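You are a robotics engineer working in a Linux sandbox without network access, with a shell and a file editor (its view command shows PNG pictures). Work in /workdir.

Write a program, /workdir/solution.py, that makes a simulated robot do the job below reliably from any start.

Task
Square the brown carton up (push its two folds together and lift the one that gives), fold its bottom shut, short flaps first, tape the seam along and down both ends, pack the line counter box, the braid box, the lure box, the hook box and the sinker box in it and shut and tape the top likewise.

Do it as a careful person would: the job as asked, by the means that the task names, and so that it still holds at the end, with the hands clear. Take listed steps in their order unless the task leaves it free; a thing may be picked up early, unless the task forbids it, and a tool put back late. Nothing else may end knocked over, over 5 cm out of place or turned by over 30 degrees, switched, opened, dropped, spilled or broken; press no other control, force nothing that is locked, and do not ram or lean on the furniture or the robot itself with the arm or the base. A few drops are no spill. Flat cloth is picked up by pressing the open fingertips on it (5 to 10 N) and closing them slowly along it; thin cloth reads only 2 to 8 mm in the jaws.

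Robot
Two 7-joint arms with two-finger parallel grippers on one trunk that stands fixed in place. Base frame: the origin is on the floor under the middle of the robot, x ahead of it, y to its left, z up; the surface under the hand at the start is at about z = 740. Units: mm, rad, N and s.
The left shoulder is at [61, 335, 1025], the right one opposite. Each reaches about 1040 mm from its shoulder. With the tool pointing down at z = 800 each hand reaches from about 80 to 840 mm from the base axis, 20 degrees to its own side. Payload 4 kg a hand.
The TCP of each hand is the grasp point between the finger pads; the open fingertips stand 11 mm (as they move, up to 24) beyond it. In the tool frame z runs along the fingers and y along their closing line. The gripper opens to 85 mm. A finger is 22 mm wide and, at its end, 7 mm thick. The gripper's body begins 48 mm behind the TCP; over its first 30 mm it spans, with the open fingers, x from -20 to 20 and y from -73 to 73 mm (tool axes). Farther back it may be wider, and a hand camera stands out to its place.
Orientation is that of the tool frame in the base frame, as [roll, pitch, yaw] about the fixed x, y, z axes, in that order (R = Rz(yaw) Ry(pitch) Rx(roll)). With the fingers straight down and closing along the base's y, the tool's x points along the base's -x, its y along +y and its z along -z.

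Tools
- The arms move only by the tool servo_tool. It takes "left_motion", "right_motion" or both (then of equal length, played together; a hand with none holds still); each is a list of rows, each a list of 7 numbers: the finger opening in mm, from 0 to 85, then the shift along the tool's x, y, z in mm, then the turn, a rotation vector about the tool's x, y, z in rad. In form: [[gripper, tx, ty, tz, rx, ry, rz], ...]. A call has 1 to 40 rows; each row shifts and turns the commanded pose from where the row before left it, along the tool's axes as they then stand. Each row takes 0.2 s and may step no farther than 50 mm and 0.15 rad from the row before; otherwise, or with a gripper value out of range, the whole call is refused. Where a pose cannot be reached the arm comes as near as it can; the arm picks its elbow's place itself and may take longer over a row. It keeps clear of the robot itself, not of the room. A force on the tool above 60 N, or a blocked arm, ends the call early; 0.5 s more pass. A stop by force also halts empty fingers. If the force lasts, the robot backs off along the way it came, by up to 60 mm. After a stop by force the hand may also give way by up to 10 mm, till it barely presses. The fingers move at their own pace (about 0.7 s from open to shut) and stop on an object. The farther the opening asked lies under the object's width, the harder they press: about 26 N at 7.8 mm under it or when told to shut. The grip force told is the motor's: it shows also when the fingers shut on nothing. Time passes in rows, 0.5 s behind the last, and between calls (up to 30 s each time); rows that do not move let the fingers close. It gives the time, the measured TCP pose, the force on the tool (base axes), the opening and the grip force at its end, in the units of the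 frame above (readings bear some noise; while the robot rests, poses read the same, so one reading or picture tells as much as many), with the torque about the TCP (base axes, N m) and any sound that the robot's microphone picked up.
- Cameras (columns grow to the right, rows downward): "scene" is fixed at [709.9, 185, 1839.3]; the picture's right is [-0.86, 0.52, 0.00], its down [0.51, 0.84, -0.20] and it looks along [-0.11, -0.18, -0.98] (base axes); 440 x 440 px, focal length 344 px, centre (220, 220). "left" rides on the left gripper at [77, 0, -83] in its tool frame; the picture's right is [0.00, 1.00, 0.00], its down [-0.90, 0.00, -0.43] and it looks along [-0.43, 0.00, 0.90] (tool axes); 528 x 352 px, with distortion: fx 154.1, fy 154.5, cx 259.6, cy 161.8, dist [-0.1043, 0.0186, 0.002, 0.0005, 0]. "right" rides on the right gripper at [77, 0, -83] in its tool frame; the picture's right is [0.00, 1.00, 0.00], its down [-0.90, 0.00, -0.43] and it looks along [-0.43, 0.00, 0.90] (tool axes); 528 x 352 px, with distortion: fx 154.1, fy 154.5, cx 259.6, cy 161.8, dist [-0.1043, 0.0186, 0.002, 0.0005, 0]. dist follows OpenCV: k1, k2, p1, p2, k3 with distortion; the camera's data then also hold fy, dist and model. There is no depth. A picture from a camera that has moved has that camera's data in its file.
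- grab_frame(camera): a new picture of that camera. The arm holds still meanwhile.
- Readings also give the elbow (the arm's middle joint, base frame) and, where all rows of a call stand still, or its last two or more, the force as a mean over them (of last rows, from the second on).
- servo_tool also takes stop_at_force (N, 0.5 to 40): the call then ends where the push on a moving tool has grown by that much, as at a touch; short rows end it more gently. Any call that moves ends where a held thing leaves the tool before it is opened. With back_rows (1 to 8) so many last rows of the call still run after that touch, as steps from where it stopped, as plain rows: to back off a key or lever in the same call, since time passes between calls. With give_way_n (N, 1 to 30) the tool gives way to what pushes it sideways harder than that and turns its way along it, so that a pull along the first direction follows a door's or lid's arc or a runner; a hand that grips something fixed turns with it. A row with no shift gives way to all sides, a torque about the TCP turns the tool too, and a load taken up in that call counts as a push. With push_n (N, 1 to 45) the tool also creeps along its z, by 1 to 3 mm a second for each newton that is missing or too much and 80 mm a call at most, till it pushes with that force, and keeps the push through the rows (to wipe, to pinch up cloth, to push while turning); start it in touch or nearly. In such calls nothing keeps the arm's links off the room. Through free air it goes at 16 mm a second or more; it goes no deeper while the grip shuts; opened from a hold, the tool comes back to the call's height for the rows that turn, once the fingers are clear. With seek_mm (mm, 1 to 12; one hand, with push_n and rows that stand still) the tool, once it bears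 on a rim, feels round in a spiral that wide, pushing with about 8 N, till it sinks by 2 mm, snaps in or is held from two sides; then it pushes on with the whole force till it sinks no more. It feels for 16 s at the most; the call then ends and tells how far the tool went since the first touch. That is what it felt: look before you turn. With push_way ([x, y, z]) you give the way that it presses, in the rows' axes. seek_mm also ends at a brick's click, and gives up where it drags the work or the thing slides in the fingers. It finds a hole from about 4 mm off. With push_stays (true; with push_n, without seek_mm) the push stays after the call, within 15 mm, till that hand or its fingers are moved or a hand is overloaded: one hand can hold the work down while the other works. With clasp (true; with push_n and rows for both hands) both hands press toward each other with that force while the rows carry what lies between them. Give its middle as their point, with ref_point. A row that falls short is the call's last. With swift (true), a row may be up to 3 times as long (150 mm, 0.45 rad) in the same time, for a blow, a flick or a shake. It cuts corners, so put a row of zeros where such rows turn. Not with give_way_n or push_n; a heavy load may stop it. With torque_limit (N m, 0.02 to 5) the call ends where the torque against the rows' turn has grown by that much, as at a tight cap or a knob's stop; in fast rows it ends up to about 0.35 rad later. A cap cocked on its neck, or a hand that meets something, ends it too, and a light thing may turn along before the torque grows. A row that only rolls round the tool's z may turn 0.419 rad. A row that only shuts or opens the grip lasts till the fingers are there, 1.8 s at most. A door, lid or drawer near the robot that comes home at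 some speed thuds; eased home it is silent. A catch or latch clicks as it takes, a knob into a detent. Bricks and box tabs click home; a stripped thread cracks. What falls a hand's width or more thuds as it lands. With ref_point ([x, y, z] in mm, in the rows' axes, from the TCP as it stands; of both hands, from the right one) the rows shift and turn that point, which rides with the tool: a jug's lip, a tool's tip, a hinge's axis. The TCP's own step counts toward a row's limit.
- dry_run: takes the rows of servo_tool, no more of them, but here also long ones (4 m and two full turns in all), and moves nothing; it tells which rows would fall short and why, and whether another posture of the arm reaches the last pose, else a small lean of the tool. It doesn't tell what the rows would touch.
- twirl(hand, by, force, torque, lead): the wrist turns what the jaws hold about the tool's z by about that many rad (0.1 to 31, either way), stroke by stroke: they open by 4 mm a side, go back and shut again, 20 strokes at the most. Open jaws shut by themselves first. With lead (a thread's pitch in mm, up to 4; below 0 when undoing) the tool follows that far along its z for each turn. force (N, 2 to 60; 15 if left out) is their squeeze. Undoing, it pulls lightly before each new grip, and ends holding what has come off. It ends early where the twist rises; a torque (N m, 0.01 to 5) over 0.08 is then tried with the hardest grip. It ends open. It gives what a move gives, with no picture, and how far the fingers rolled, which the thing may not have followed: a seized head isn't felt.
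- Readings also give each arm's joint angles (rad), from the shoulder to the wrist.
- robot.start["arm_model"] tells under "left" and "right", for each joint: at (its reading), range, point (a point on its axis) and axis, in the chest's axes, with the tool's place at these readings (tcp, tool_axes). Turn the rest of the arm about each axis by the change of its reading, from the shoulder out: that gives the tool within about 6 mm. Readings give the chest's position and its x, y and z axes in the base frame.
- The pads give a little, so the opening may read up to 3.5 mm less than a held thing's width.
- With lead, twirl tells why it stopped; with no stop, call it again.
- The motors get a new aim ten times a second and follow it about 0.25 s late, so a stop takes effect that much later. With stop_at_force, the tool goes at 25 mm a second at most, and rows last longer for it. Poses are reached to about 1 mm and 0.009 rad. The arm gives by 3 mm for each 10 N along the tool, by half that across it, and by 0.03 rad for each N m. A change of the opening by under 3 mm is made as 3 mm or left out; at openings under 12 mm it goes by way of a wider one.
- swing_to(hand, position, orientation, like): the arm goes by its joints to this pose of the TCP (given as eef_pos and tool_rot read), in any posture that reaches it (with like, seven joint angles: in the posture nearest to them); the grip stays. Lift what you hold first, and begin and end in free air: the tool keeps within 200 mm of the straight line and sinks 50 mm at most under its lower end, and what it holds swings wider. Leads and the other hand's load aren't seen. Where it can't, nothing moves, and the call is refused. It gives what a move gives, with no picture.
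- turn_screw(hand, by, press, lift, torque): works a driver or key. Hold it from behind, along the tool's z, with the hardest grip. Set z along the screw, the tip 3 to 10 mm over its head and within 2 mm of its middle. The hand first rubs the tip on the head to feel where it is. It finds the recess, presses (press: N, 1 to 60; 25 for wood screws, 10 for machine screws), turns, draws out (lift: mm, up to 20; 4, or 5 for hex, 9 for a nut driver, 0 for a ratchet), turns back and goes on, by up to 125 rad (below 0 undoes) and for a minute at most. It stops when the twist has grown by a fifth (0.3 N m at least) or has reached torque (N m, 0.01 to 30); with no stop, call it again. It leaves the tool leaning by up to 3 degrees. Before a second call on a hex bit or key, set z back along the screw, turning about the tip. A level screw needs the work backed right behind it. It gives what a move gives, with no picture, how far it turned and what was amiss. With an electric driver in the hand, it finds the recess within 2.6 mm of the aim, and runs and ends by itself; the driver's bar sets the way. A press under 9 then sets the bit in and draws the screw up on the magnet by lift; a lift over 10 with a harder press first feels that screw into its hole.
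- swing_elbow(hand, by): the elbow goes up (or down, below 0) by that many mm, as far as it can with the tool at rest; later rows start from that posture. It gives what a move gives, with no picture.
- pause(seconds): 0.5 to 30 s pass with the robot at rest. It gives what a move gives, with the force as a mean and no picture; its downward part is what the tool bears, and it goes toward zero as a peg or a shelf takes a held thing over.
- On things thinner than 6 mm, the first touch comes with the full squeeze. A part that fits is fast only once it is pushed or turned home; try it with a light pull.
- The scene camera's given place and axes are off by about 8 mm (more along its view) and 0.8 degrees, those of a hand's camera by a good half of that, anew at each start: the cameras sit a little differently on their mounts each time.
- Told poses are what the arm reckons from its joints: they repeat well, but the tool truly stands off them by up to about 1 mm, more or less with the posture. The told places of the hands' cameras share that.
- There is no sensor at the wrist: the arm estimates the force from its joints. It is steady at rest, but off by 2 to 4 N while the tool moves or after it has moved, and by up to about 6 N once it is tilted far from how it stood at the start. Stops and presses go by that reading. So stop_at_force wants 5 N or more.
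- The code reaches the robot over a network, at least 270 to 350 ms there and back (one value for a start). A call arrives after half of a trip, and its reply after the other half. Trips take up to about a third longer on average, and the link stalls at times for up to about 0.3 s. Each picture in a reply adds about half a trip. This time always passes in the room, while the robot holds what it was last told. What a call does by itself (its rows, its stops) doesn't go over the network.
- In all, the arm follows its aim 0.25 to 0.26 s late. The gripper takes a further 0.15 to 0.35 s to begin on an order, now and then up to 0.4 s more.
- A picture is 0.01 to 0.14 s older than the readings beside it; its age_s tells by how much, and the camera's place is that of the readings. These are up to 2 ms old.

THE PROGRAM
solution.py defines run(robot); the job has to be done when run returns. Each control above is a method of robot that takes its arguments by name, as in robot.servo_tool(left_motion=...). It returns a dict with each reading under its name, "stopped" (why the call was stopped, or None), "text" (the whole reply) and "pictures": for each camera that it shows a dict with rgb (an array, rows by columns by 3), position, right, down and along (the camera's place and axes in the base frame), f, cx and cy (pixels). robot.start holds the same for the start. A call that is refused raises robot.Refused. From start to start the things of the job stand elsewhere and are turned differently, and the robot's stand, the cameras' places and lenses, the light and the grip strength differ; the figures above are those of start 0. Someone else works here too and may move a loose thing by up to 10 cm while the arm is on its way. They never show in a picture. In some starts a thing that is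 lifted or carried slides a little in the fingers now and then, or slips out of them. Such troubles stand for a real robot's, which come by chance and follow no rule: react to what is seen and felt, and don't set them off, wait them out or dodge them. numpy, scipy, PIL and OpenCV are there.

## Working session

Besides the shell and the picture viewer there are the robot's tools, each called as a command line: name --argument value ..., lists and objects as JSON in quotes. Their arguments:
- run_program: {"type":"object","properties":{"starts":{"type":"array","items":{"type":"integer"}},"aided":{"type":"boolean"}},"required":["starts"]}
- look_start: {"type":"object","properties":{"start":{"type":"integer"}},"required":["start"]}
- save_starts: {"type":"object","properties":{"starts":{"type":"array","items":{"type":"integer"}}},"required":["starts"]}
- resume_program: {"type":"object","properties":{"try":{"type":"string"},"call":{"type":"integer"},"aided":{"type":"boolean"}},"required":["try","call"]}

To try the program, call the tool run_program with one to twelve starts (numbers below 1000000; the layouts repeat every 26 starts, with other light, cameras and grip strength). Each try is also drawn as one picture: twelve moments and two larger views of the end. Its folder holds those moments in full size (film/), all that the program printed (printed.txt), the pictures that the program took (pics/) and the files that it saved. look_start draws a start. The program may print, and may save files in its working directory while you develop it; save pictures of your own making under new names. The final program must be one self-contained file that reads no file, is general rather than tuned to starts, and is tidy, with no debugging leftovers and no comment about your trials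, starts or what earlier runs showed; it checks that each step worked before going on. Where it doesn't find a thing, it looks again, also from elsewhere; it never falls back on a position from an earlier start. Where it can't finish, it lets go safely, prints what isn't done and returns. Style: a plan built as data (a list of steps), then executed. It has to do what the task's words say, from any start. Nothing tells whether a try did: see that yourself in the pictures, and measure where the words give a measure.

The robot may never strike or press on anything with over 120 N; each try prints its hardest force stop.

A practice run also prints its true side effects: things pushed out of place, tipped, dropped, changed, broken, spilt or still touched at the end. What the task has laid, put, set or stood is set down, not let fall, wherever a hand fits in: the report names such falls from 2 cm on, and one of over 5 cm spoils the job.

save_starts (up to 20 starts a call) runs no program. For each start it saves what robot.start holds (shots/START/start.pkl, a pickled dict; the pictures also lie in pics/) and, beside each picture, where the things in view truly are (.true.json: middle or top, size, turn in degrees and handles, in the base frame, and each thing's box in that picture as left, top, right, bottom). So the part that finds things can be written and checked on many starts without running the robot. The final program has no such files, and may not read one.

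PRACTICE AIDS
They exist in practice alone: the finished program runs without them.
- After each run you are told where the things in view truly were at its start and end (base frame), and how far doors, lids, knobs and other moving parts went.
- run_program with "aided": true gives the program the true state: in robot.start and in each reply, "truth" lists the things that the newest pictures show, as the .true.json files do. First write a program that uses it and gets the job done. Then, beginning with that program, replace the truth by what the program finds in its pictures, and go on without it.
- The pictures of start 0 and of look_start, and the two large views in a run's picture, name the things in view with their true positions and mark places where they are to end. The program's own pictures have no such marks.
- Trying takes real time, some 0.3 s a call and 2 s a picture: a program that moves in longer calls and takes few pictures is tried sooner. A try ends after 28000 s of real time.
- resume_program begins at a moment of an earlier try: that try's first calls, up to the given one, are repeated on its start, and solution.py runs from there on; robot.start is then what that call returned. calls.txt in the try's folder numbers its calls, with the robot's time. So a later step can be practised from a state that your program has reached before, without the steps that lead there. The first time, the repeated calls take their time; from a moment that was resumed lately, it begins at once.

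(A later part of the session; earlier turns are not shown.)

```bash
cd /workdir && cat src/10_geometry* src/20_arms*
```

```text
"""Square a flat carton, shut and tape its bottom, pack five boxes and shut and tape its top.

Lengths are in mm, angles in degrees unless they are joint angles, and poses are 4 x 4
matrices in the base frame.  The job is the list PLAN at the end of this file.
"""
import contextlib
import itertools
import re

import cv2
import numpy as np
from scipy.spatial.transform import Rotation

HANDS = ('left', 'right')
SIDE = {'left': 1, 'right': -1}
OTHER = {'left': 'right', 'right': 'left'}
TABLE = 740.0
X, Y, Z = np.eye(3)


class Trouble(Exception):
    """A step could not be done."""


class NoWay(Trouble):
    """An arm finds no free way to a pose."""


class Lost(Trouble):
    """What a hand held has slipped out of it."""


# ---------------------------------------------------------------- geometry

def vec(*values):
    return np.array(values, float)


def unit(v):
    return np.asarray(v, float) / np.linalg.norm(v)


def sin(degrees):
    return np.sin(np.radians(degrees))


def cos(degrees):
    return np.cos(np.radians(degrees))


def from_rotvec(v):
    return cv2.Rodrigues(np.asarray(v, float))[0]


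def to_rotvec(R):
    return Rotation.from_matrix(R).as_rotvec()


def turn(axis, degrees):
    return from_rotvec(axis * np.radians(degrees))


def frame(z, x):
    """The rotation whose z axis is z and whose x axis is as near to x as it can be."""
    z = unit(z)
    x = unit(x - z * (x @ z))
    return np.column_stack([x, np.cross(z, x), z])


def pose(place=(0, 0, 0), rotation=np.eye(3)):
    M = np.eye(4)
    M[:3, :3], M[:3, 3] = rotation, place
    return M


def upright(x, y, z, yaw):
    return pose((x, y, z), turn(Z, yaw))


def yaw_of(M):
    return np.degrees(np.arctan2(M[1, 0], M[0, 0]))


def inverse(M):
    return pose(-M[:3, :3].T @ M[:3, 3], M[:3, :3].T)


def apply(M, points):
    return np.asarray(points, float) @ M[:3, :3].T + M[:3, 3]


def raised(M, height):
    return pose(M[:3, 3] + height * Z, M[:3, :3])


def between(A, B, share):
    step = to_rotvec(A[:3, :3].T @ B[:3, :3])
    return pose(A[:3, 3] + share * (B[:3, 3] - A[:3, 3]), A[:3, :3] @ from_rotvec(share * step))


def apart(A, B):
    """Distance and angle between two poses."""
    angle = np.linalg.norm(to_rotvec(A[:3, :3].T @ B[:3, :3]))
    return np.linalg.norm(B[:3, 3] - A[:3, 3]), np.degrees(angle)


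def in_steps(A, B, shift, angle):
    """How many steps of at most this shift and angle lead from A to B."""
    distance, turned = apart(A, B)
    return int(max(1, np.ceil(max(distance / shift, turned / angle) - 1e-6)))


def block(M, x, y, z):
    """A cuboid that spans these ranges in the frame M, as its middle's pose and half sizes."""
    low, high = np.array([x, y, z], float).T
    return M @ pose((low + high) / 2), np.abs(high - low) / 2


def rod(a, b, radius):
    M = pose(a, frame(b - a, vec(0.1, 0.2, 1)))
    return block(M, (-radius, radius), (-radius, radius), (0, np.linalg.norm(b - a) + radius / 2))


def distances(points, blocks):
    """Each point's distance from the nearest block, below 0 inside one."""
    nearest = np.full(len(points), 999.0)
    for M, half in blocks:
        out = np.abs((points - M[:3, 3]) @ M[:3, :3]) - half
        nearest = np.minimum(nearest, np.linalg.norm(np.maximum(out, 0), axis=1) + np.minimum(out.max(1), 0))
    return nearest


def outline(blocks, count=7):
    """Points along the edges of blocks."""
    steps = np.linspace(-1, 1, count)
    edges = np.array([np.roll((t, a, b), k) for t in steps for a in (-1, 1) for b in (-1, 1) for k in range(3)])
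    return np.concatenate([apply(M, edges * half) for M, half in blocks] + [np.empty((0, 3))])


# ---------------------------------------------------------------- the arms

WRIST = 309.5                 # from the wrist's centre to the TCP
LENS = vec(77, 0, -83)        # the hand camera in the tool frame
DOWN = frame(-Z, X)


def tip(opening):
    """How far the fingertips stand beyond the TCP."""
    return 24 - 57 * (1 - np.sqrt(1 - (opening / 114 - 0.11) ** 2))


def wrist(M):
    return M[:3, 3] - WRIST * M[:3, 2]


def hand_at(place, rotation, point):
    """The tool pose that brings this point of the hand to a place."""
    return pose(place - rotation @ np.asarray(point, float), rotation)


def hand_on(place, normal, rotation, opening=0):
    """The tool pose in which the fingertips' nearest edge touches a surface."""
    stand_off = 11 * abs(normal @ rotation[:, 0]) + (opening / 2 + 7) * abs(normal @ rotation[:, 1])
    return hand_at(place + stand_off * normal, rotation, (0, 0, tip(opening)))


def camera_at(place, target, up=Z):
    return hand_at(place, frame(target - place, up), LENS)


def hand_points(opening):
    """Points on the hand's outline in the tool frame."""
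    half, end = opening / 2, tip(opening)
    lower, upper = min(half + 33, 73), 63 + opening / 9
    profile = np.array([(11, half, end), (11, half + 7, end), (11, half + 9, -12), (18, half + 12, -18),
                        (18, lower, -21), (18, upper, -78)])
    finger = [*np.linspace(profile[:-1], profile[1:], 4).reshape(-1, 3), (20, 15, -48)]
    fittings = [(88, 13, -82), (99, 13, -100), (-56, 22, -80), (-56, 22, -116), (84, 47, -140), (84, 47, -162)]
    return np.array([(sx * x, sy * y, z) for x, y, z in finger for sx in (1, -1) for sy in (1, -1)]
                    + [(x, sy * y, z) for x, y, z in fittings for sy in (1, -1)]
                    + [(39 * cos(a), 39 * sin(a), -s) for s in range(100, 290, 20) for a in range(0, 360, 45)], float)


class Chain:
    """Kinematics of one arm."""

    def __init__(self, start, hand):
        model = start['arm_model'][hand]
        chest = pose(start['chest position'], np.array(start['chest axes']).T)
        self.zero = np.array(model['at'])
        self.low, self.high = np.array(model['range']).T
        self.points = apply(chest, model['point'])
        self.axes = np.array([chest[:3, :3] @ unit(axis) for axis in model['axis']])
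        x, _, z = np.array(model['tool_axes'])
        self.tool = chest @ pose(model['tcp'], frame(z, x))
        self.shoulder = self.points[1]

    def forward(self, q):
        """The tool's pose, and each joint's place and axis."""
        R, shift = np.eye(3), np.zeros(3)
        points, axes = np.empty((7, 3)), np.empty((7, 3))
        for i in range(7):
            points[i], axes[i] = R @ self.points[i] + shift, R @ self.axes[i]
            R = R @ from_rotvec(self.axes[i] * (q[i] - self.zero[i]))
            shift = points[i] - R @ self.points[i]
        return pose(shift, R) @ self.tool, points, axes

    def solve(self, goal, q, rounds, centring=0.0):
        """Joint angles near q that reach the goal, or None."""
        low, high = self.low + 0.03, self.high - 0.03
        for k in range(rounds):
            M, points, axes = self.forward(q)
            error = np.r_[(goal[:3, 3] - M[:3, 3]) / 300, to_rotvec(goal[:3, :3] @ M[:3, :3].T)]
            if np.linalg.norm(error) < 1e-3 and (k > 8 or not centring):
                break
            J = np.vstack([np.cross(axes, M[:3, 3] - points).T / 300, axes.T])
            pull = -centring * ((2 * q - low - high) / (high - low)) ** 5 * (np.arange(7) != 3)
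            for _ in range(2):
                step = pull + J.T @ np.linalg.solve(J @ J.T + 1e-3 * np.eye(6), error - J @ pull)
                stuck = ((q >= high) & (step > 0)) | ((q <= low) & (step < 0))
                if not stuck.any():
                    break
                J = J * ~stuck
            q = np.clip(q + step * min(1, 0.4 / (np.abs(step).max() + 1e-9)), low, high)
        return q if np.linalg.norm(error) < 7e-3 else None

    def follow(self, path, q):
        """The postures along a path, or None where it leaves the arm's reach."""
        track = [q]
        for A, B in zip(path, path[1:]):
            count = in_steps(A, B, 60, 18)
            for i in range(count):
                q = self.solve(between(A, B, (i + 1) / count), q, 16)
                if q is None:
                    return None
                track.append(q)
        return np.array(track)

    def ease(self, track, taken):
        """A mark for postures: high for joints far from their ends, a bent wrist, an elbow up and out, and a free arm."""
        room = min(np.minimum(track - self.low, self.high - track).min(), 0.15 + np.abs(track[:, 5]).min() / 2)
        links = np.array([self.links(q) for q in track[::-2]])
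        free = distances(links.reshape(-1, 3), taken).min() - 48
        outwards = np.cross(Z, links[:, -1] - self.shoulder) * np.sign(self.shoulder[1])
        elbow_out = ((links[:, 3] - self.shoulder) * outwards).sum(axis=1) / np.linalg.norm(outwards, axis=1)
        return (min(room, 0.35) + min(links[:, 3, 2].min() - 1250, 0) / 1000 + min(elbow_out.min() + 60, 0) / 800
                + min(free - 30, 0) / 150)

    def links(self, q):
        """Points along the arm from the middle of the upper arm to the wrist."""
        joints = self.forward(q)[1]
        return np.vstack([np.linspace(joints[2], joints[3], 4), np.linspace(joints[3], joints[5], 7)])

    def postures(self, path, now, taken=()):
        """Marks and postures at the start of a path from which it can be followed, the best first."""
        seeds = [vec(a, 0.8, -a, 1.2, b, c, d) for a in (-0.5, 0.5) for b, c in ((0, 1), (0, -1), (1.8, 1), (-1.8, 1))
                 for d in (-1.8, 1.8)]
        found = []
        for seed in [now] + seeds:
            q = self.solve(path[0], seed, 60, centring=0.1)
            if q is not None and q[1] > -0.3 and all(np.abs(q - other).max() > 0.3 for _, other in found):
                track = self.follow(path, q)
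                if track is not None:
                    change = 0.07 * np.abs(q - now)[:6].max() + 0.01 * abs(q - now)[6]
                    found.append((self.ease(track, taken) - change, q))
        return sorted(found, key=lambda item: -item[0])

    def legs(self, a, b):
        """The straight way between two postures, in pieces over which the tool keeps near a straight line."""
        if np.abs(b - a).max() < 1e-6:
            return []
        track = np.linspace(a, b, 3 + int(np.abs(b - a).max() / 0.1))
        places = np.array([self.forward(q)[0][:3, 3] for q in track])
        strays = np.linalg.norm(places - np.linspace(places[0], places[-1], len(track)), axis=1).max()
        if strays < 160 and places[:, 2].min() > places[[0, -1], 2].min() - 35:
            return [track]
        return self.legs(a, (a + b) / 2) + self.legs((a + b) / 2, b)

    def spare_reach(self, *poses):
        """How much farther the arm could stretch at the worst of these tool poses."""
        return min(728 - np.linalg.norm(wrist(M) - self.shoulder) for M in poses)


class Arms:
    """Moves the two arms and keeps what they last told."""

    def __init__(self, robot, obstacles):
        self.robot, self.obstacles = robot, obstacles
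        self.chain = {hand: Chain(robot.start, hand) for hand in HANDS}
        self.told = robot.start
        self.aim = {hand: self.pose(hand) for hand in HANDS}
        self.opening = dict.fromkeys(HANDS, 85)
        self.load = dict.fromkeys(HANDS, ())      # blocks in the tool frame of what each hand carries
        self.least_width = dict.fromkeys(HANDS, 0)
        self.margin = 25                          # how far a way through free air keeps off things

    def pose(self, hand):
        return pose(self.told[hand + '_eef_pos'], Rotation.from_euler('xyz', self.told[hand + '_tool_rot']).as_matrix())

    def joints(self, hand):
        return np.array(self.told[hand + '_joint angles'])

    def force(self, hand):
        return np.array(self.told[hand + '_force'])

    def width(self, hand):
        return self.told[hand + '_grip_width']

    def heard(self, sound):
        """Whether this was the last sound of the last call."""
        return bool(re.search(r'heard:.*%s\W*$' % sound, self.told['text'], re.MULTILINE))

    def body(self, hand, posture=None):
        """Blocks that hold the arm and its hand, as they stand or in another posture."""
        M, joints, _ = self.chain[hand].forward(self.joints(hand) if posture is None else posture)
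        M = self.pose(hand) if posture is None else M
        half = self.width(hand) / 2
        return [rod(joints[1], joints[3], 55), rod(joints[3], joints[5], 50),
                block(M, (-45, 45), (-45, 45), (-WRIST - 45, -80)), block(M, (-56, 99), (-30, 30), (-162, -85)),
                block(M, (-20, 20), (-72, 72), (-85, -15)),
                block(M, (-11, 11), (half, half + 9), (-15, 22)), block(M, (-11, 11), (-half - 9, -half), (-15, 22))]

    def note(self, reply, **aims):
        """Take in the reply to a call that was to bring hands to these poses.  False if it did not."""
        self.told = reply
        arrived = not reply['stopped'] and 'out of reach' not in reply['text']
        self.aim.update(aims if arrived else {hand: self.pose(hand) for hand in aims})
        for hand in HANDS:
            if self.load[hand] and self.width(hand) < self.least_width[hand]:
                self.load[hand] = ()
                raise Lost('the %s hand has lost what it held' % hand)
        return arrived

    def wait(self, seconds):
        for left in np.arange(seconds, 0, -30):
            self.note(self.robot.pause(seconds=float(min(left, 30))))

    def stopped_idly(self, hands):
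        """Whether the last call ended only because a pushing finger lost touch or a joint fell behind."""
        why = self.told['stopped'] or ''
        unloaded = all(np.linalg.norm(self.force(hand)) < 12 for hand in hands)
        return 'left the tool' in why or ('blocked' in why and unloaded)

    def rows(self, hand, poses):
        steps = [inverse(A) @ B for A, B in zip([self.aim[hand]] + poses, poses)]
        return [[float(v) for v in (self.opening[hand], *S[:3, 3], *to_rotvec(S[:3, :3]))] for S in steps]

    def go(self, speed=150, spin=34, rest=0, guard=None, **ways):
        """Lead the named hands through poses together, at mm/s and degrees/s.  False if it ended early."""
        ways = {hand: way if isinstance(way, list) else [way] for hand, way in ways.items()}
        plan = {hand: [self.aim[hand]] for hand in ways}
        for k in range(max(map(len, ways.values()))):
            legs = {hand: (plan[hand][-1], way[min(k, len(way) - 1)]) for hand, way in ways.items()}
            count = max(in_steps(*leg, speed / 5, spin / 5) for leg in legs.values())
            for hand, leg in legs.items():
                plan[hand] += [between(*leg, (i + 1) / count) for i in range(count)]
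        plan = {hand: poses[1:] + poses[-1:] * rest for hand, poses in plan.items()}
        options = {'stop_at_force': guard} if guard else {}
        stops = 0
        while all(plan.values()):
            reply = self.robot.servo_tool(**{hand + '_motion': self.rows(hand, poses[:40]) for hand, poses in plan.items()},
                                          **options)
            if self.note(reply, **{hand: poses[:40][-1] for hand, poses in plan.items()}):
                plan = {hand: poses[40:] for hand, poses in plan.items()}
            elif stops < 4 and self.stopped_idly(plan):
                stops, row = stops + 1, max(0, int(re.search(r'row (\d+)', reply['stopped']).group(1)) - 1)
                plan = {hand: [between(self.aim[hand], poses[row], s) for s in (0.2, 0.4, 0.6, 0.8)] + poses[row:]
                        for hand, poses in plan.items()}
            else:
                return False
        return True

    def move(self, **how):
        """As go, for a move that has to run to its end."""
        if not self.go(**how):
            raise Trouble('a move ended early (%s)' % (self.told['stopped'] or 'out of reach'))

    def grip(self, **openings):
        self.opening.update(openings)
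        self.go(rest=4, **{hand: self.aim[hand] for hand in openings})

    def reaches(self, hand, path):
        """Whether the robot itself can follow a path from its present posture."""
        poses = [self.aim[hand]] + path
        legs = [i + 1 for i in range(len(path))]
        length = np.cumsum([apart(poses[i - 1], poses[i]) for i in legs], axis=0)
        count = min(40, int(((length[:, 0] < 3900) & (length[:, 1] < 700)).sum()))
        reply = self.robot.dry_run(**{hand + '_motion': self.rows(hand, path[:count])})
        return 'would fall short: row' not in reply['text']

    def clear(self, hand, track):
        """Whether arm, hand and load keep off everything in these postures; near the ends less room will do."""
        other, chain = OTHER[hand], self.chain[hand]
        blocks = self.obstacles() + self.body(other) + [(self.pose(other) @ M, half) for M, half in self.load[other]]
        shape = np.vstack([hand_points(self.opening[hand]), outline(self.load[hand], 4)])
        points = np.array([np.vstack([chain.links(q), apply(chain.forward(q)[0], shape)]) for q in track])
        room = distances(points.reshape(-1, 3), blocks).reshape(len(track), -1)
        room = np.minimum(room[:, :11].min(axis=1) - 48, room[:, 11:].min(axis=1))
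        needs = [min(room[end] - 3, room[end] / 2) + np.linalg.norm(points[:, 11] - points[end, 11], axis=1) / 5
                 for end in (0, -1)]
        return room[-1] > -5 and (room >= np.minimum(np.minimum(*needs), self.margin)).all()

    def roomy(self, hand, poses):
        """The first of these poses that is within reach and well off everything, or the nearest to that."""
        blocks, shape = self.obstacles() + self.body(OTHER[hand]), hand_points(self.opening[hand])
        return max(poses, key=lambda M: min(self.chain[hand].spare_reach(M), 5,
                                            distances(apply(M, shape), blocks).min() - 25))

    def aloft(self, hand, M, height):
        """A pose raised, and drawn towards the shoulder as far as it takes to stay within reach."""
        chain = self.chain[hand]
        toward = unit((chain.shoulder - M[:3, 3]) * (1, 1, 0))
        poses = [pose(height * Z + back * toward) @ M for back in range(0, 200, 10)]
        return next((M for M in poses if chain.spare_reach(M) > 10), poses[-1])

    def travel(self, hand, path, later=(), others=()):
        """Bring a hand through free air to the start of a path.

        The posture has to suit all of the path.  As far as can be, it also suits the later poses
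        and leaves the other arm room for the poses named as others.
        """
        other = OTHER[hand]
        taken = self.body(other)
        for _, q in self.postures(other, others)[:1] if others else ():
            taken += self.body(other, q) + self.body(other, self.chain[other].follow(others, q)[-1])
        near = distances(apply(path[0], hand_points(self.opening[hand])), self.obstacles()).min() < 70
        leads = [[self.aloft(hand, path[0], height)] for height in (90, 180)]
        for lift, margin in ((0, 25), (130, 25), (0, 10), (130, 10), (0, 2)):
            self.margin = margin
            if lift:
                self.glide(hand, [self.aloft(hand, self.aim[hand], lift)], -1)
            if self.glide(hand, path, -1 if self.load[hand] else 0.15, later, taken):
                return
            best = self.postures(hand, path, later, taken)
            if best and best[0][0] < 0.25 and self.glide(hand, path, best[0][0] - 0.05, later, taken):
                return
            for lead in (*leads, []) if near else ([], *leads):
                goals = self.postures(hand, lead + path, later, taken) if lead else best
                if self.swing(hand, lead + path, goals) and (not lead or self.glide(hand, path, -1)):
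                    return
            if self.glide(hand, path, -1):
                return
        raise NoWay('the %s arm finds no way to %s' % (hand, path[0][:3, 3].round()))

    def postures(self, hand, path, later=(), taken=()):
        """Marks and postures for a path and the later poses, or failing that for the path alone."""
        chain, now = self.chain[hand], self.joints(hand)
        return later and chain.postures([*path, *later], now, taken) or chain.postures(path, now, taken)

    def glide(self, hand, path, ease, later=(), taken=()):
        """Go to the start of a path in the present posture, if that is good for it."""
        chain, start, goal = self.chain[hand], self.aim[hand], path[0]
        top = max(start[2, 3], goal[2, 3])
        for extra in (None, 0, 50, 100, 170):
            via = [] if extra is None else [self.aloft(hand, M, top + extra - M[2, 3]) for M in (start, goal)]
            lead = chain.follow([start] + via + [goal], self.joints(hand))
            if lead is None or not self.clear(hand, lead):
                continue
            rest = chain.follow([*path, *later], lead[-1])
            if rest is not None and chain.ease(rest, taken) > ease and self.reaches(hand, via + path):
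                return self.go(**{hand: via + [goal]}, speed=220, spin=40)
        return False

    def swing(self, hand, path, goals):
        """Go to the start of a path by the joints, into one of these marked postures.

        On the way the arm may be raised by some share towards a pose in which the hand is high above everything.
        Postures with a joint near its end are left out, for the robot may take another one in their stead.
        """
        chain, now = self.chain[hand], self.joints(hand)
        room = max(self.margin, 12) / 100
        goals = [q for _, q in goals if np.delete(np.minimum(q - chain.low, chain.high - q), 3).min() > room]
        for goal, lift in itertools.product(goals[:3], (0, 0.5, 1)):
            high = [q + lift * (vec(0, 0.3, 0, 1.3, 0, 0, 0) - q) * (0, 1, 0, 1, 0, 0, 0) for q in (now, goal)]
            legs = [leg for a, b in zip([now] + high, high + [goal]) for leg in chain.legs(a, b)]
            if not self.clear(hand, np.concatenate(legs)):
                continue
            for leg in legs:
                M = path[0] if leg is legs[-1] else chain.forward(leg[-1])[0]
                try:
                    reply = self.robot.swing_to(hand=hand, position=M[:3, 3].tolist(), like=leg[-1].tolist(),
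                                                orientation=Rotation.from_matrix(M[:3, :3]).as_euler('xyz').tolist())
                except self.robot.Refused:
                    break
                if not self.note(reply, **{hand: M}) or np.abs(self.joints(hand) - leg[-1]).max() > 0.6:
                    return False
            else:
                return self.reaches(hand, path)
            if leg is not legs[0]:
                return False
        return False
```

```bash
cd /workdir && cat src/30_things* src/40_sight*
```

```text
# ---------------------------------------------------------------- the things of the job

class Thing:
    """A shape whose state begins with x, y, z, yaw and two tilts, all taken from its anchor."""
    paint = None              # hue, how far it may differ, and the least vividness and brightness
    label = 0.0               # how far white speaks for it
    colour_weights = (0.4, -0.25)   # of its colour on it and beside it, against its edges
    breadth = 16              # of a patch of its colour
    farthest = 1300           # from the robot's axis
    turns = range(0, 180, 12)  # yaws worth trying

    def __init__(self, name, state, spread):
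        self.name, self.state, self.spread = name, vec(*state), vec(*spread)
        self.anchor = np.eye(4)

    def place(self):
        x, y, z, yaw, *tilt = self.state[:6]
        return self.anchor @ upright(x, y, z, yaw) @ pose(rotation=from_rotvec(np.radians([*tilt, 0])))

    def put(self, M):
        """Take it to stand level at this pose."""
        self.anchor, self.state[:6] = np.eye(4), (*M[:3, 3], yaw_of(M), 0, 0)

    def hold(self, M):
        """Take it to be held at this pose."""
        self.anchor, self.state[:6] = M, 0

    def bulk(self):
        return self.blocks()

    def coloured(self):
        return self.blocks()

    def rings(self):
        """Segments of round edges."""
        return np.empty((0, 2, 3))


class Box(Thing):
    label, farthest = 0.7, 830

    def __init__(self, name, size, paint):
        super().__init__(name, (0, 0, TABLE + size[2] / 2, 0, 0, 0), (20, 20, 0, 20, 0, 0))
        self.size, self.paint = vec(*size), paint

    def blocks(self):
        return [(self.place(), self.size / 2)]


class Gun(Thing):
    """The tape gun on its side: x runs from the handle to the nose, and the origin is in the roll's middle."""
    paint, breadth, turns = (4, 10, 0.6, 165), 24, range(0, 360, 6)
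    ROLLER, HEIGHT = vec(105, -59.5, 0), TABLE + 29

    def __init__(self):
        super().__init__('tape gun', (0, 0, self.HEIGHT, 0, 0, 0), (20, 20, 0, 20, 0, 0))

    def blocks(self):
        return [block(self.place(), (-188, -62), (-41, -19), (-16, 16))]

    def coloured(self):
        return self.blocks() + [block(self.place(), (-32, 32), (-32, 32), (22, 24))]

    def bulk(self):
        M = self.place()
        return self.blocks() + [block(M, (-54, 54), (-54, 54), (-29, 26)), block(M, (-62, 118), (-72, -20), (-29, 28))]

    def rings(self):
        around = np.column_stack([cos(np.arange(0, 361, 15)), sin(np.arange(0, 361, 15)), np.zeros(25)])
        circles = [apply(self.place(), around * radius + 24 * Z) for radius in (37, 54)]
        return np.concatenate([np.stack([points[:-1], points[1:]], axis=1) for points in circles])


class Carton(Thing):
    """The carton: x runs along its long walls and z along its tube.

    After the pose its state holds the angle between the walls, then how far the flaps at +x, +y, -x and -y
    are folded, first the four towards +z.  While it lies, the pose is that of the middle of the flat sheet:
    a point that stays in the lower long wall.
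    """
    paint, breadth, turns = (36, 4, 0.55, 40), 80, range(-45, 135, 4)
    colour_weights = (0, -0.1)
    BOARD, FLAP = 4, 76
    LENGTH, WIDTH = 220, 150
    HINGE = (47, 51)          # height of the short and the long flaps' hinges over the middle

    def __init__(self):
        super().__init__('carton', (0, 0, TABLE + 4, 0, 0, 0, 2) + (0,) * 8, (20, 20, 0, 20) + (0,) * 11)
        self.lying = True

    @property
    def angle(self):
        return self.state[6]

    @property
    def flaps(self):
        return self.state[7:11]

    def middle(self):
        if not self.lying:
            return self.place()
        return self.place() @ pose(self.WIDTH / 2 * vec(1 - cos(self.angle), 0, sin(self.angle)), turn(X, -90))

    def blocks(self):
        K, across = self.middle(), vec(cos(self.angle), sin(self.angle), 0)
        parts = []
        for side in range(4):
            sign, long = (1 if side < 2 else -1), side % 2
            along, out = (X, Y) if long else (across, np.cross(across, Z))
            half = (self.WIDTH, self.LENGTH)[long] / 2
            centre = sign * (self.WIDTH / 2 * across if long else self.LENGTH / 2 * X)
            wall = K @ pose(centre + sign * out * self.BOARD / 2, frame(Z, sign * out))
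            parts.append((wall, vec(self.BOARD / 2, half, self.HINGE[long])))
            for up, folded in ((1, self.state[7 + side]), (-1, self.state[11 + side])):
                hinge = wall @ pose(up * self.HINGE[long] * Z, turn(Y, -up * folded))
                parts.append((hinge @ pose(up * self.FLAP / 2 * Z), vec(self.BOARD / 2, half - 2.5, self.FLAP / 2)))
        return parts

    def shaft(self):
        """The open carton as a shaft in solid ground, for nothing on a hand can pass outside its flaps."""
        sides = [part for number, part in enumerate(self.blocks()) if number % 3 < 2]
        return self.blocks() + [(M @ pose(70 * X), half + (70, 100, 0)) for M, half in sides]


# ---------------------------------------------------------------- sight

MOUNT_SPREAD = {'scene': vec(6, 6, 12, 0.6, 0.6, 0.6), 'left': vec(3, 3, 5, 0.4, 0.4, 0.4),
                'right': vec(3, 3, 5, 0.4, 0.4, 0.4)}
EDGES = np.array([[np.roll((end, a, b), k) for end in (-1, 1)] for k in range(3) for a in (-1, 1) for b in (-1, 1)])
FACES = np.array([np.roll((a, b, side), k) for k in range(3) for side in (-1, 1)
                  for a in (-0.7, 0, 0.7) for b in (-0.7, 0, 0.7)])


def first_hit(origin, ways, blocks):
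    """After how many lengths of each way a ray from the origin first meets a block."""
    first = np.full(len(ways), np.inf)
    for M, half in blocks:
        start, step = (origin - M[:3, 3]) @ M[:3, :3], 1 / (ways @ M[:3, :3] + 1e-12)
        a, b = (-half - start) * step, (half - start) * step
        near, far = np.minimum(a, b).max(1), np.maximum(a, b).min(1)
        first = np.where((near < far) & (near > 0), np.minimum(first, near), first)
    return first


def sample(image, pixels, how=cv2.INTER_LINEAR):
    """The image's values at pixels; 0 outside it."""
    flat = np.clip(pixels, -9, 9999).astype(np.float32).reshape(-1, 2)
    padded = np.pad(flat, ((0, 256 - len(flat) % 256), (0, 0))).reshape(-1, 256, 2)
    values = cv2.remap(image, padded, None, how).reshape(padded.size // 2, -1)[:len(flat)]
    return values.reshape(pixels.shape[:-1] + image.shape[2:])


def blur(image, sigma):
    return cv2.GaussianBlur(image.astype(np.float32), (0, 0), sigma)


def colour_cast(picture):
    """The tint that the grey things of a picture have in common, as logarithms of red, green and blue."""
    logs = np.log(blur(picture['rgb'], 1.5) + 10).reshape(-1, 3)[::7]
    logs = logs[(logs.max(axis=1) < np.log(250)) & (logs.min(axis=1) > np.log(35))]
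    tints, cast = logs - logs.mean(axis=1, keepdims=True), np.zeros(3)
    for reach in (0.15, 0.12, 0.1, 0.08, 0.06, 0.06):
        cast = np.average(tints, axis=0, weights=np.exp(-((tints - cast) ** 2).sum(axis=1) / reach ** 2))
    return cast


def wires(thing):
    """All edges of a thing as segments."""
    return np.concatenate([apply(M, EDGES * half) for M, half in thing.blocks()] + [thing.rings()])


class View:
    """One picture, with the camera's place and the parts that the arms hide."""

    def __init__(self, camera, picture, cast, mounts, arms):
        self.camera, self.mounts = camera, mounts
        self.told = pose(picture['position'], frame(vec(*picture['along']), vec(*picture['right'])))
        self.focus = vec(picture['f'], picture.get('fy', picture['f']))
        self.centre = vec(picture['cx'], picture['cy']) - 0.5
        self.warp = vec(*picture.get('dist', (0,) * 5))
        self.rgb = blur(picture['rgb'], 0.6)
        red, green, blue = logs = (np.log(blur(self.rgb, 0.6) + 10) - cast).transpose(2, 0, 1)
        self.hue = np.degrees(np.arctan2(3 ** 0.5 * (green - blue), 2 * red - green - blue))
        self.vivid, self.warmth = np.ptp(logs, axis=0), red - blue
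        tones = self.rgb @ np.float32([[0.33, 1.2, 0], [0.34, -1.2, 1.2], [0.33, 0, -1.2]])
        light = blur(tones[..., 0], 2)[..., None] + 25
        self.slopes = [cv2.Sobel(tones, -1, *way, scale=1 / 8) / light for way in ((1, 0), (0, 1))]
        rows, columns = np.mgrid[:len(red):4, :len(red[0]):4]
        depth = first_hit(self.place()[:3, 3], self.rays(np.dstack([columns, rows]) + 1.5).reshape(-1, 3), arms)
        depth = cv2.erode(np.minimum(depth, 9999).reshape(rows.shape).astype(np.float32), np.ones((3, 3)))
        self.free = np.pad(depth.repeat(4, 0).repeat(4, 1)[4:len(red) - 4, 4:len(red[0]) - 4], 4)
        self.ridges = None

    def place(self):
        mount = self.mounts[self.camera]
        return self.told @ pose(mount[:3], from_rotvec(np.radians(mount[3:])))

    def bend(self, flat):
        k1, k2, p1, p2, k3 = self.warp
        x, y = flat[..., 0], flat[..., 1]
        r = x * x + y * y
        gain = 1 + r * (k1 + r * (k2 + r * k3)) + 2 * (p1 * y + p2 * x)
        return np.stack([x * gain + p2 * r, y * gain + p1 * r], axis=-1)

    def pixels(self, points):
        seen = apply(inverse(self.place()), points)
        flat = np.clip(seen[..., :2] / np.maximum(seen[..., 2:], 1), -4, 4)
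        return self.centre + self.focus * self.bend(flat)

    def rays(self, pixels):
        flat = bent = (pixels - self.centre) / self.focus
        for _ in range(12):
            flat = flat + 0.7 * np.clip(bent - self.bend(flat), -0.3, 0.3)
        ways = np.concatenate([flat, np.ones_like(flat[..., :1])], axis=-1)
        return ways / np.linalg.norm(ways, axis=-1, keepdims=True) @ self.place()[:3, :3].T

    def shows(self, points, blocks=()):
        """Which points are in the picture and hidden neither by an arm nor by blocks."""
        eye = self.place()[:3, 3]
        ways = points - eye
        before_arms = sample(self.free, self.pixels(points), cv2.INTER_NEAREST) > np.linalg.norm(ways, axis=-1)
        slim = [(M, half - 0.7) for M, half in blocks]
        return before_arms & (first_hit(eye, ways.reshape(-1, 3), slim) > 1).reshape(before_arms.shape)

    def painted(self, paint, label=0.0):
        """How well each pixel fits a colour, from 0 to 1; white counts as much as label says."""
        hue, spread, vivid, bright = paint
        off = (self.hue - hue + 180) % 360 - 180
        fits = np.clip(1.6 - np.abs(off) / spread, 0, 1) * np.clip(5 * self.vivid / vivid - 4, 0, 1)
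        fits *= np.clip(3 * self.rgb.max(axis=2) / bright - 2, 0, 1)
        return np.maximum(fits, label * np.clip((self.rgb.min(axis=2) - 125) / 40, 0, 1)).astype(np.float32)

    def ridge_maps(self):
        """For eight directions, how much more an edge shows near each pixel than around it."""
        if self.ridges is None:
            steep = [np.linalg.norm(cos(a) * self.slopes[0] + sin(a) * self.slopes[1], axis=-1)
                     for a in np.arange(8) * 22.5]
            clear = [np.maximum(steep[k] - steep[k - 4], 0) for k in range(8)]
            clear = [value / (value + 0.05) for value in clear]
            self.ridges = [blur(value, 1.2) - blur(value, 5) for value in clear]
        return self.ridges

    def edge_spots(self, thing, others=(), spacing=5):
        """Spots on the edges of a thing that should show, as numbers of segments and shares of their length."""
        eye, segments, blocks = self.place()[:3, 3], wires(thing), thing.blocks()
        wanted = []
        for M, half in blocks:
            sides = EDGES.mean(axis=1)
            facing = ((sides * apply(inverse(M), eye) > half) & (sides != 0)).sum(axis=1)
            wanted += list((facing == 1) | ((facing == 2) & (half.min() > 3)))
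        wanted = np.r_[wanted, np.ones(len(segments) - len(wanted))] * (np.linalg.norm(np.diff(segments, axis=1)[:, 0], axis=1) > 6)
        length = np.linalg.norm(np.diff(self.pixels(segments), axis=1)[:, 0], axis=1)
        counts = (np.minimum(length / spacing + 0.5, 80 / spacing) * wanted).astype(int)
        number = np.repeat(np.arange(len(segments)), counts)
        share = np.concatenate([(np.arange(n) + 0.5) / n for n in counts])
        shown = self.shows(along(segments, number, share), blocks + list(others))
        return number[shown], share[shown]

    def normals(self, segments, number, share):
        step = self.pixels(along(segments, number, share + 0.01)) - self.pixels(along(segments, number, share))
        return step[:, ::-1] * (1, -1) / (np.linalg.norm(step, axis=1, keepdims=True) + 1e-9)

    def colour_spots(self, thing, others=()):
        """Points that should show a thing's colour, and points just beside it that should not."""
        blocks, eye = thing.coloured(), self.place()[:3, 3]
        inside = np.concatenate([apply(M, FACES * half) for M, half in blocks])
        beside = outline([(M, half + 8) for M, half in blocks], 5)
        beside = beside[np.isinf(first_hit(eye, beside - eye, [(M, half + 5) for M, half in blocks]))]
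        return inside[self.shows(inside, blocks + list(others))], beside[self.shows(beside, others)]

    def nearest_edges(self, pixels, normals, reach):
        """Along each normal: how far off the clearest edge within reach is, and how clear, from 0 to 1."""
        offsets = np.arange(-reach - 0.5, reach + 0.6, 0.5)
        spots = (pixels[:, None, None] + offsets[:, None, None] * normals[:, None, None]
                 + vec(-1.5, 0, 1.5)[:, None] * (normals[:, ::-1] * (1, -1))[:, None, None])
        steep = np.linalg.norm(sum(sample(slope, spots).mean(axis=2) * normals[:, k, None, None]
                                   for k, slope in enumerate(self.slopes)), axis=-1)
        before, here, after = steep[:, :-2], steep[:, 1:-1], steep[:, 2:]
        clear = here ** 2 / (here ** 2 + 0.03 ** 2) * ((here >= before) & (here > after))
        peak = offsets[1:-1] + 0.25 * (after - before) / np.maximum(2 * here - before - after, 1e-9)
        best = np.arange(len(pixels)), np.argmax(clear * here ** 0.3 * np.exp(-(offsets[1:-1] / reach) ** 2), axis=1)
        return np.clip(peak[best], -reach, reach), clear[best]


def along(segments, number, share):
    return segments[number, 0] + share[:, None] * (segments[number, 1] - segments[number, 0])


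def search(thing, views, span, step, turns, others=(), angle=3):
    """Shift a thing on a grid, and change one of its angles, to where its edges and its colour show best."""
    line = np.arange(-span, span + 0.1, step)
    grid = np.array([(x, y, 0) for x in line for y in line])
    shifts = (grid @ thing.anchor[:3, :3].T)[:, None]
    colours = [view.painted(thing.paint, thing.label) for view in views]
    first, best = thing.state.copy(), (-np.inf, None)
    for turned in turns:
        thing.state[angle] = first[angle] + turned
        segments, marks = wires(thing), np.zeros(len(shifts))
        for view, colour in zip(views, colours):
            number, share = view.edge_spots(thing, others, 6)
            normals, points = view.normals(segments, number, share), along(segments, number, share)
            direction = np.round(np.degrees(np.arctan2(normals[:, 1], normals[:, 0])) / 22.5).astype(int) % 8
            pixels = view.pixels(points + shifts)
            marks += sum(sample(ridge, pixels[:, direction == k]).sum(axis=1) for k, ridge in enumerate(view.ridge_maps()))
            for weight, spots in zip(thing.colour_weights, view.colour_spots(thing, others)):
                marks += weight * sample(colour, view.pixels(spots + shifts)).sum(axis=1)
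        if marks.max() > best[0]:
            best = marks.max(), thing.state + np.pad(grid[marks.argmax()], (0, len(first) - 3))
    thing.state = best[1]


def refine(things, views, others=(), reaches=(4, 3, 2, 1.5, 1.5), mounts=None):
    """Fit the states of things, and with mounts the cameras' too, to the edges in the pictures."""
    unknowns = [(thing.state, k, spread) for thing in things for k, spread in enumerate(thing.spread) if spread]
    unknowns += [(mounts[name], k, spread) for name in mounts or () for k, spread in enumerate(MOUNT_SPREAD[name])]
    spreads = np.array([spread for _, _, spread in unknowns])
    expected = np.array([values[k] for values, k, _ in unknowns])
    expected[len(unknowns) - 6 * len(mounts or ()):] = 0
    for reach in reaches:
        sights, aims, weights = [], [], []
        for thing in things:
            segments = wires(thing)
            rest = list(others) + [part for other in things if other is not thing for part in other.blocks()]
            for view in views:
                spots = view.edge_spots(thing, rest)
                normals, pixels = view.normals(segments, *spots), view.pixels(along(segments, *spots))
                offsets, clear = view.nearest_edges(pixels, normals, reach)
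                sights.append((thing, view, spots, normals))
                aims.append((pixels * normals).sum(axis=1) + offsets)
                weights.append(clear)

        def across():
            segments = {thing: wires(thing) for thing in things}
            return np.concatenate([(view.pixels(along(segments[thing], *spots)) * normals).sum(axis=1)
                                   for thing, view, spots, normals in sights])

        now, slopes = across(), []
        for values, k, spread in unknowns:
            values[k] += 0.01 * spread
            slopes.append((across() - now) / 0.01)
            values[k] -= 0.01 * spread
        J, misses, step = np.array(slopes).T, np.concatenate(aims) - now, np.zeros(len(unknowns))
        strayed = (np.array([values[k] for values, k, _ in unknowns]) - expected) / spreads
        for _ in range(5):
            weight = np.concatenate(weights) / (1 + ((misses - J @ step) / (0.3 * reach)) ** 2)
            step = np.linalg.solve(J.T @ (J * weight[:, None]) + np.eye(len(step)), J.T @ (weight * misses) - strayed)
        for (values, k, spread), change in zip(unknowns, step):
            values[k] += change * spread


def agreement(thing, views, others=()):
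    """The share of a thing's edges that the pictures bear out, and how much its colour stands out there."""
    segments, edges, colours = wires(thing), [np.zeros(6)], ([np.zeros(2)], [np.zeros(2)])
    for view in views:
        spots = view.edge_spots(thing, others)
        offsets, clear = view.nearest_edges(view.pixels(along(segments, *spots)), view.normals(segments, *spots), 2.5)
        edges.append(clear * np.exp(-offsets ** 2))
        colour = view.painted(thing.paint, thing.label)
        for values, spots in zip(colours, view.colour_spots(thing, others)):
            values.append(sample(colour, view.pixels(spots)))
    return np.concatenate(edges).mean(), np.concatenate(colours[0]).mean() - np.concatenate(colours[1]).mean()


def patches(thing, views, others=()):
    """Places on the table at which the pictures show most of a thing's colour, the likeliest first."""
    x, y = np.mgrid[150:1250:6.0, -550:750:6.0]
    points = np.dstack([x, y, np.full_like(x, thing.state[2] + 8)])
    shown = [view.shows(points, others) & (np.hypot(x, y) < thing.farthest) for view in views]
    colour = sum(sample(view.painted(thing.paint), view.pixels(points)) * mask for view, mask in zip(views, shown))
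    colour = colour / (sum(shown) + 0.5)
    heat = blur(colour, thing.breadth / 6) - blur(colour, thing.breadth / 2)
    heat *= distances(points.reshape(-1, 3) * (1, 1, 0) + TABLE * Z, others).reshape(x.shape) > 15
    peaks = (heat == cv2.dilate(heat, np.ones((9, 9)))) & (heat > max(0.01, 0.15 * heat.max()))
    return points[peaks][np.argsort(-heat[peaks])][:6, :2]


def find(thing, views, others=()):
    """Look for a thing all over the table; gives the agreement at the best place."""
    first = thing.state.copy()
    best = (0, 0), first
    for patch in patches(thing, views, others):
        thing.state = np.r_[patch, first[2], 0, first[4:]]
        search(thing, views, 56, 8, thing.turns, others)
        search(thing, views, 9, 3, range(-6, 7, 2), others)
        refine([thing], views, others)
        marks = agreement(thing, views, others)
        if sum(marks) > sum(best[0]):
            best = marks, thing.state
        if marks[0] > 0.55 and marks[1] > 0.45:
            break
    thing.state = best[1]
    return best[0]


def border(view, carton, side, lengths, distances_off):
    """Where the wood of the table ends on one side of the flat carton: a frame whose y points off the wood."""
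    warmth, best = np.minimum(view.warmth, 0.4), (-1, None)
    off, lengthwise = np.arange(distances_off[0] - 20, distances_off[1] + 20, 2.0), np.arange(*lengths, 6.0)
    for yaw in range(35, 56):
        M = upright(*carton.state[:2], TABLE, yaw)
        points = apply(M, np.dstack([*np.meshgrid(lengthwise, side * off), np.zeros((len(off), len(lengthwise)))]))
        bare = distances(points.reshape(-1, 3), carton.blocks()).reshape(points.shape[:2]) > 12
        warm, shown = sample(warmth, view.pixels(points)), view.shows(points) & bare
        drop = sum(np.clip(warm[10 - k:-10 - k] - warm[10 + k:k - 10], -0.2, 0.2) for k in (2, 4, 8))
        shown = shown[2:-18] & shown[18:-2]
        marks = (drop * shown).sum(axis=1) / (shown.sum(axis=1) + 15)
        if marks.max() > best[0]:
            best = marks.max(), M @ upright(0, side * off[10 + marks.argmax()], 0, 90 - 90 * side)
    return best[1]
```

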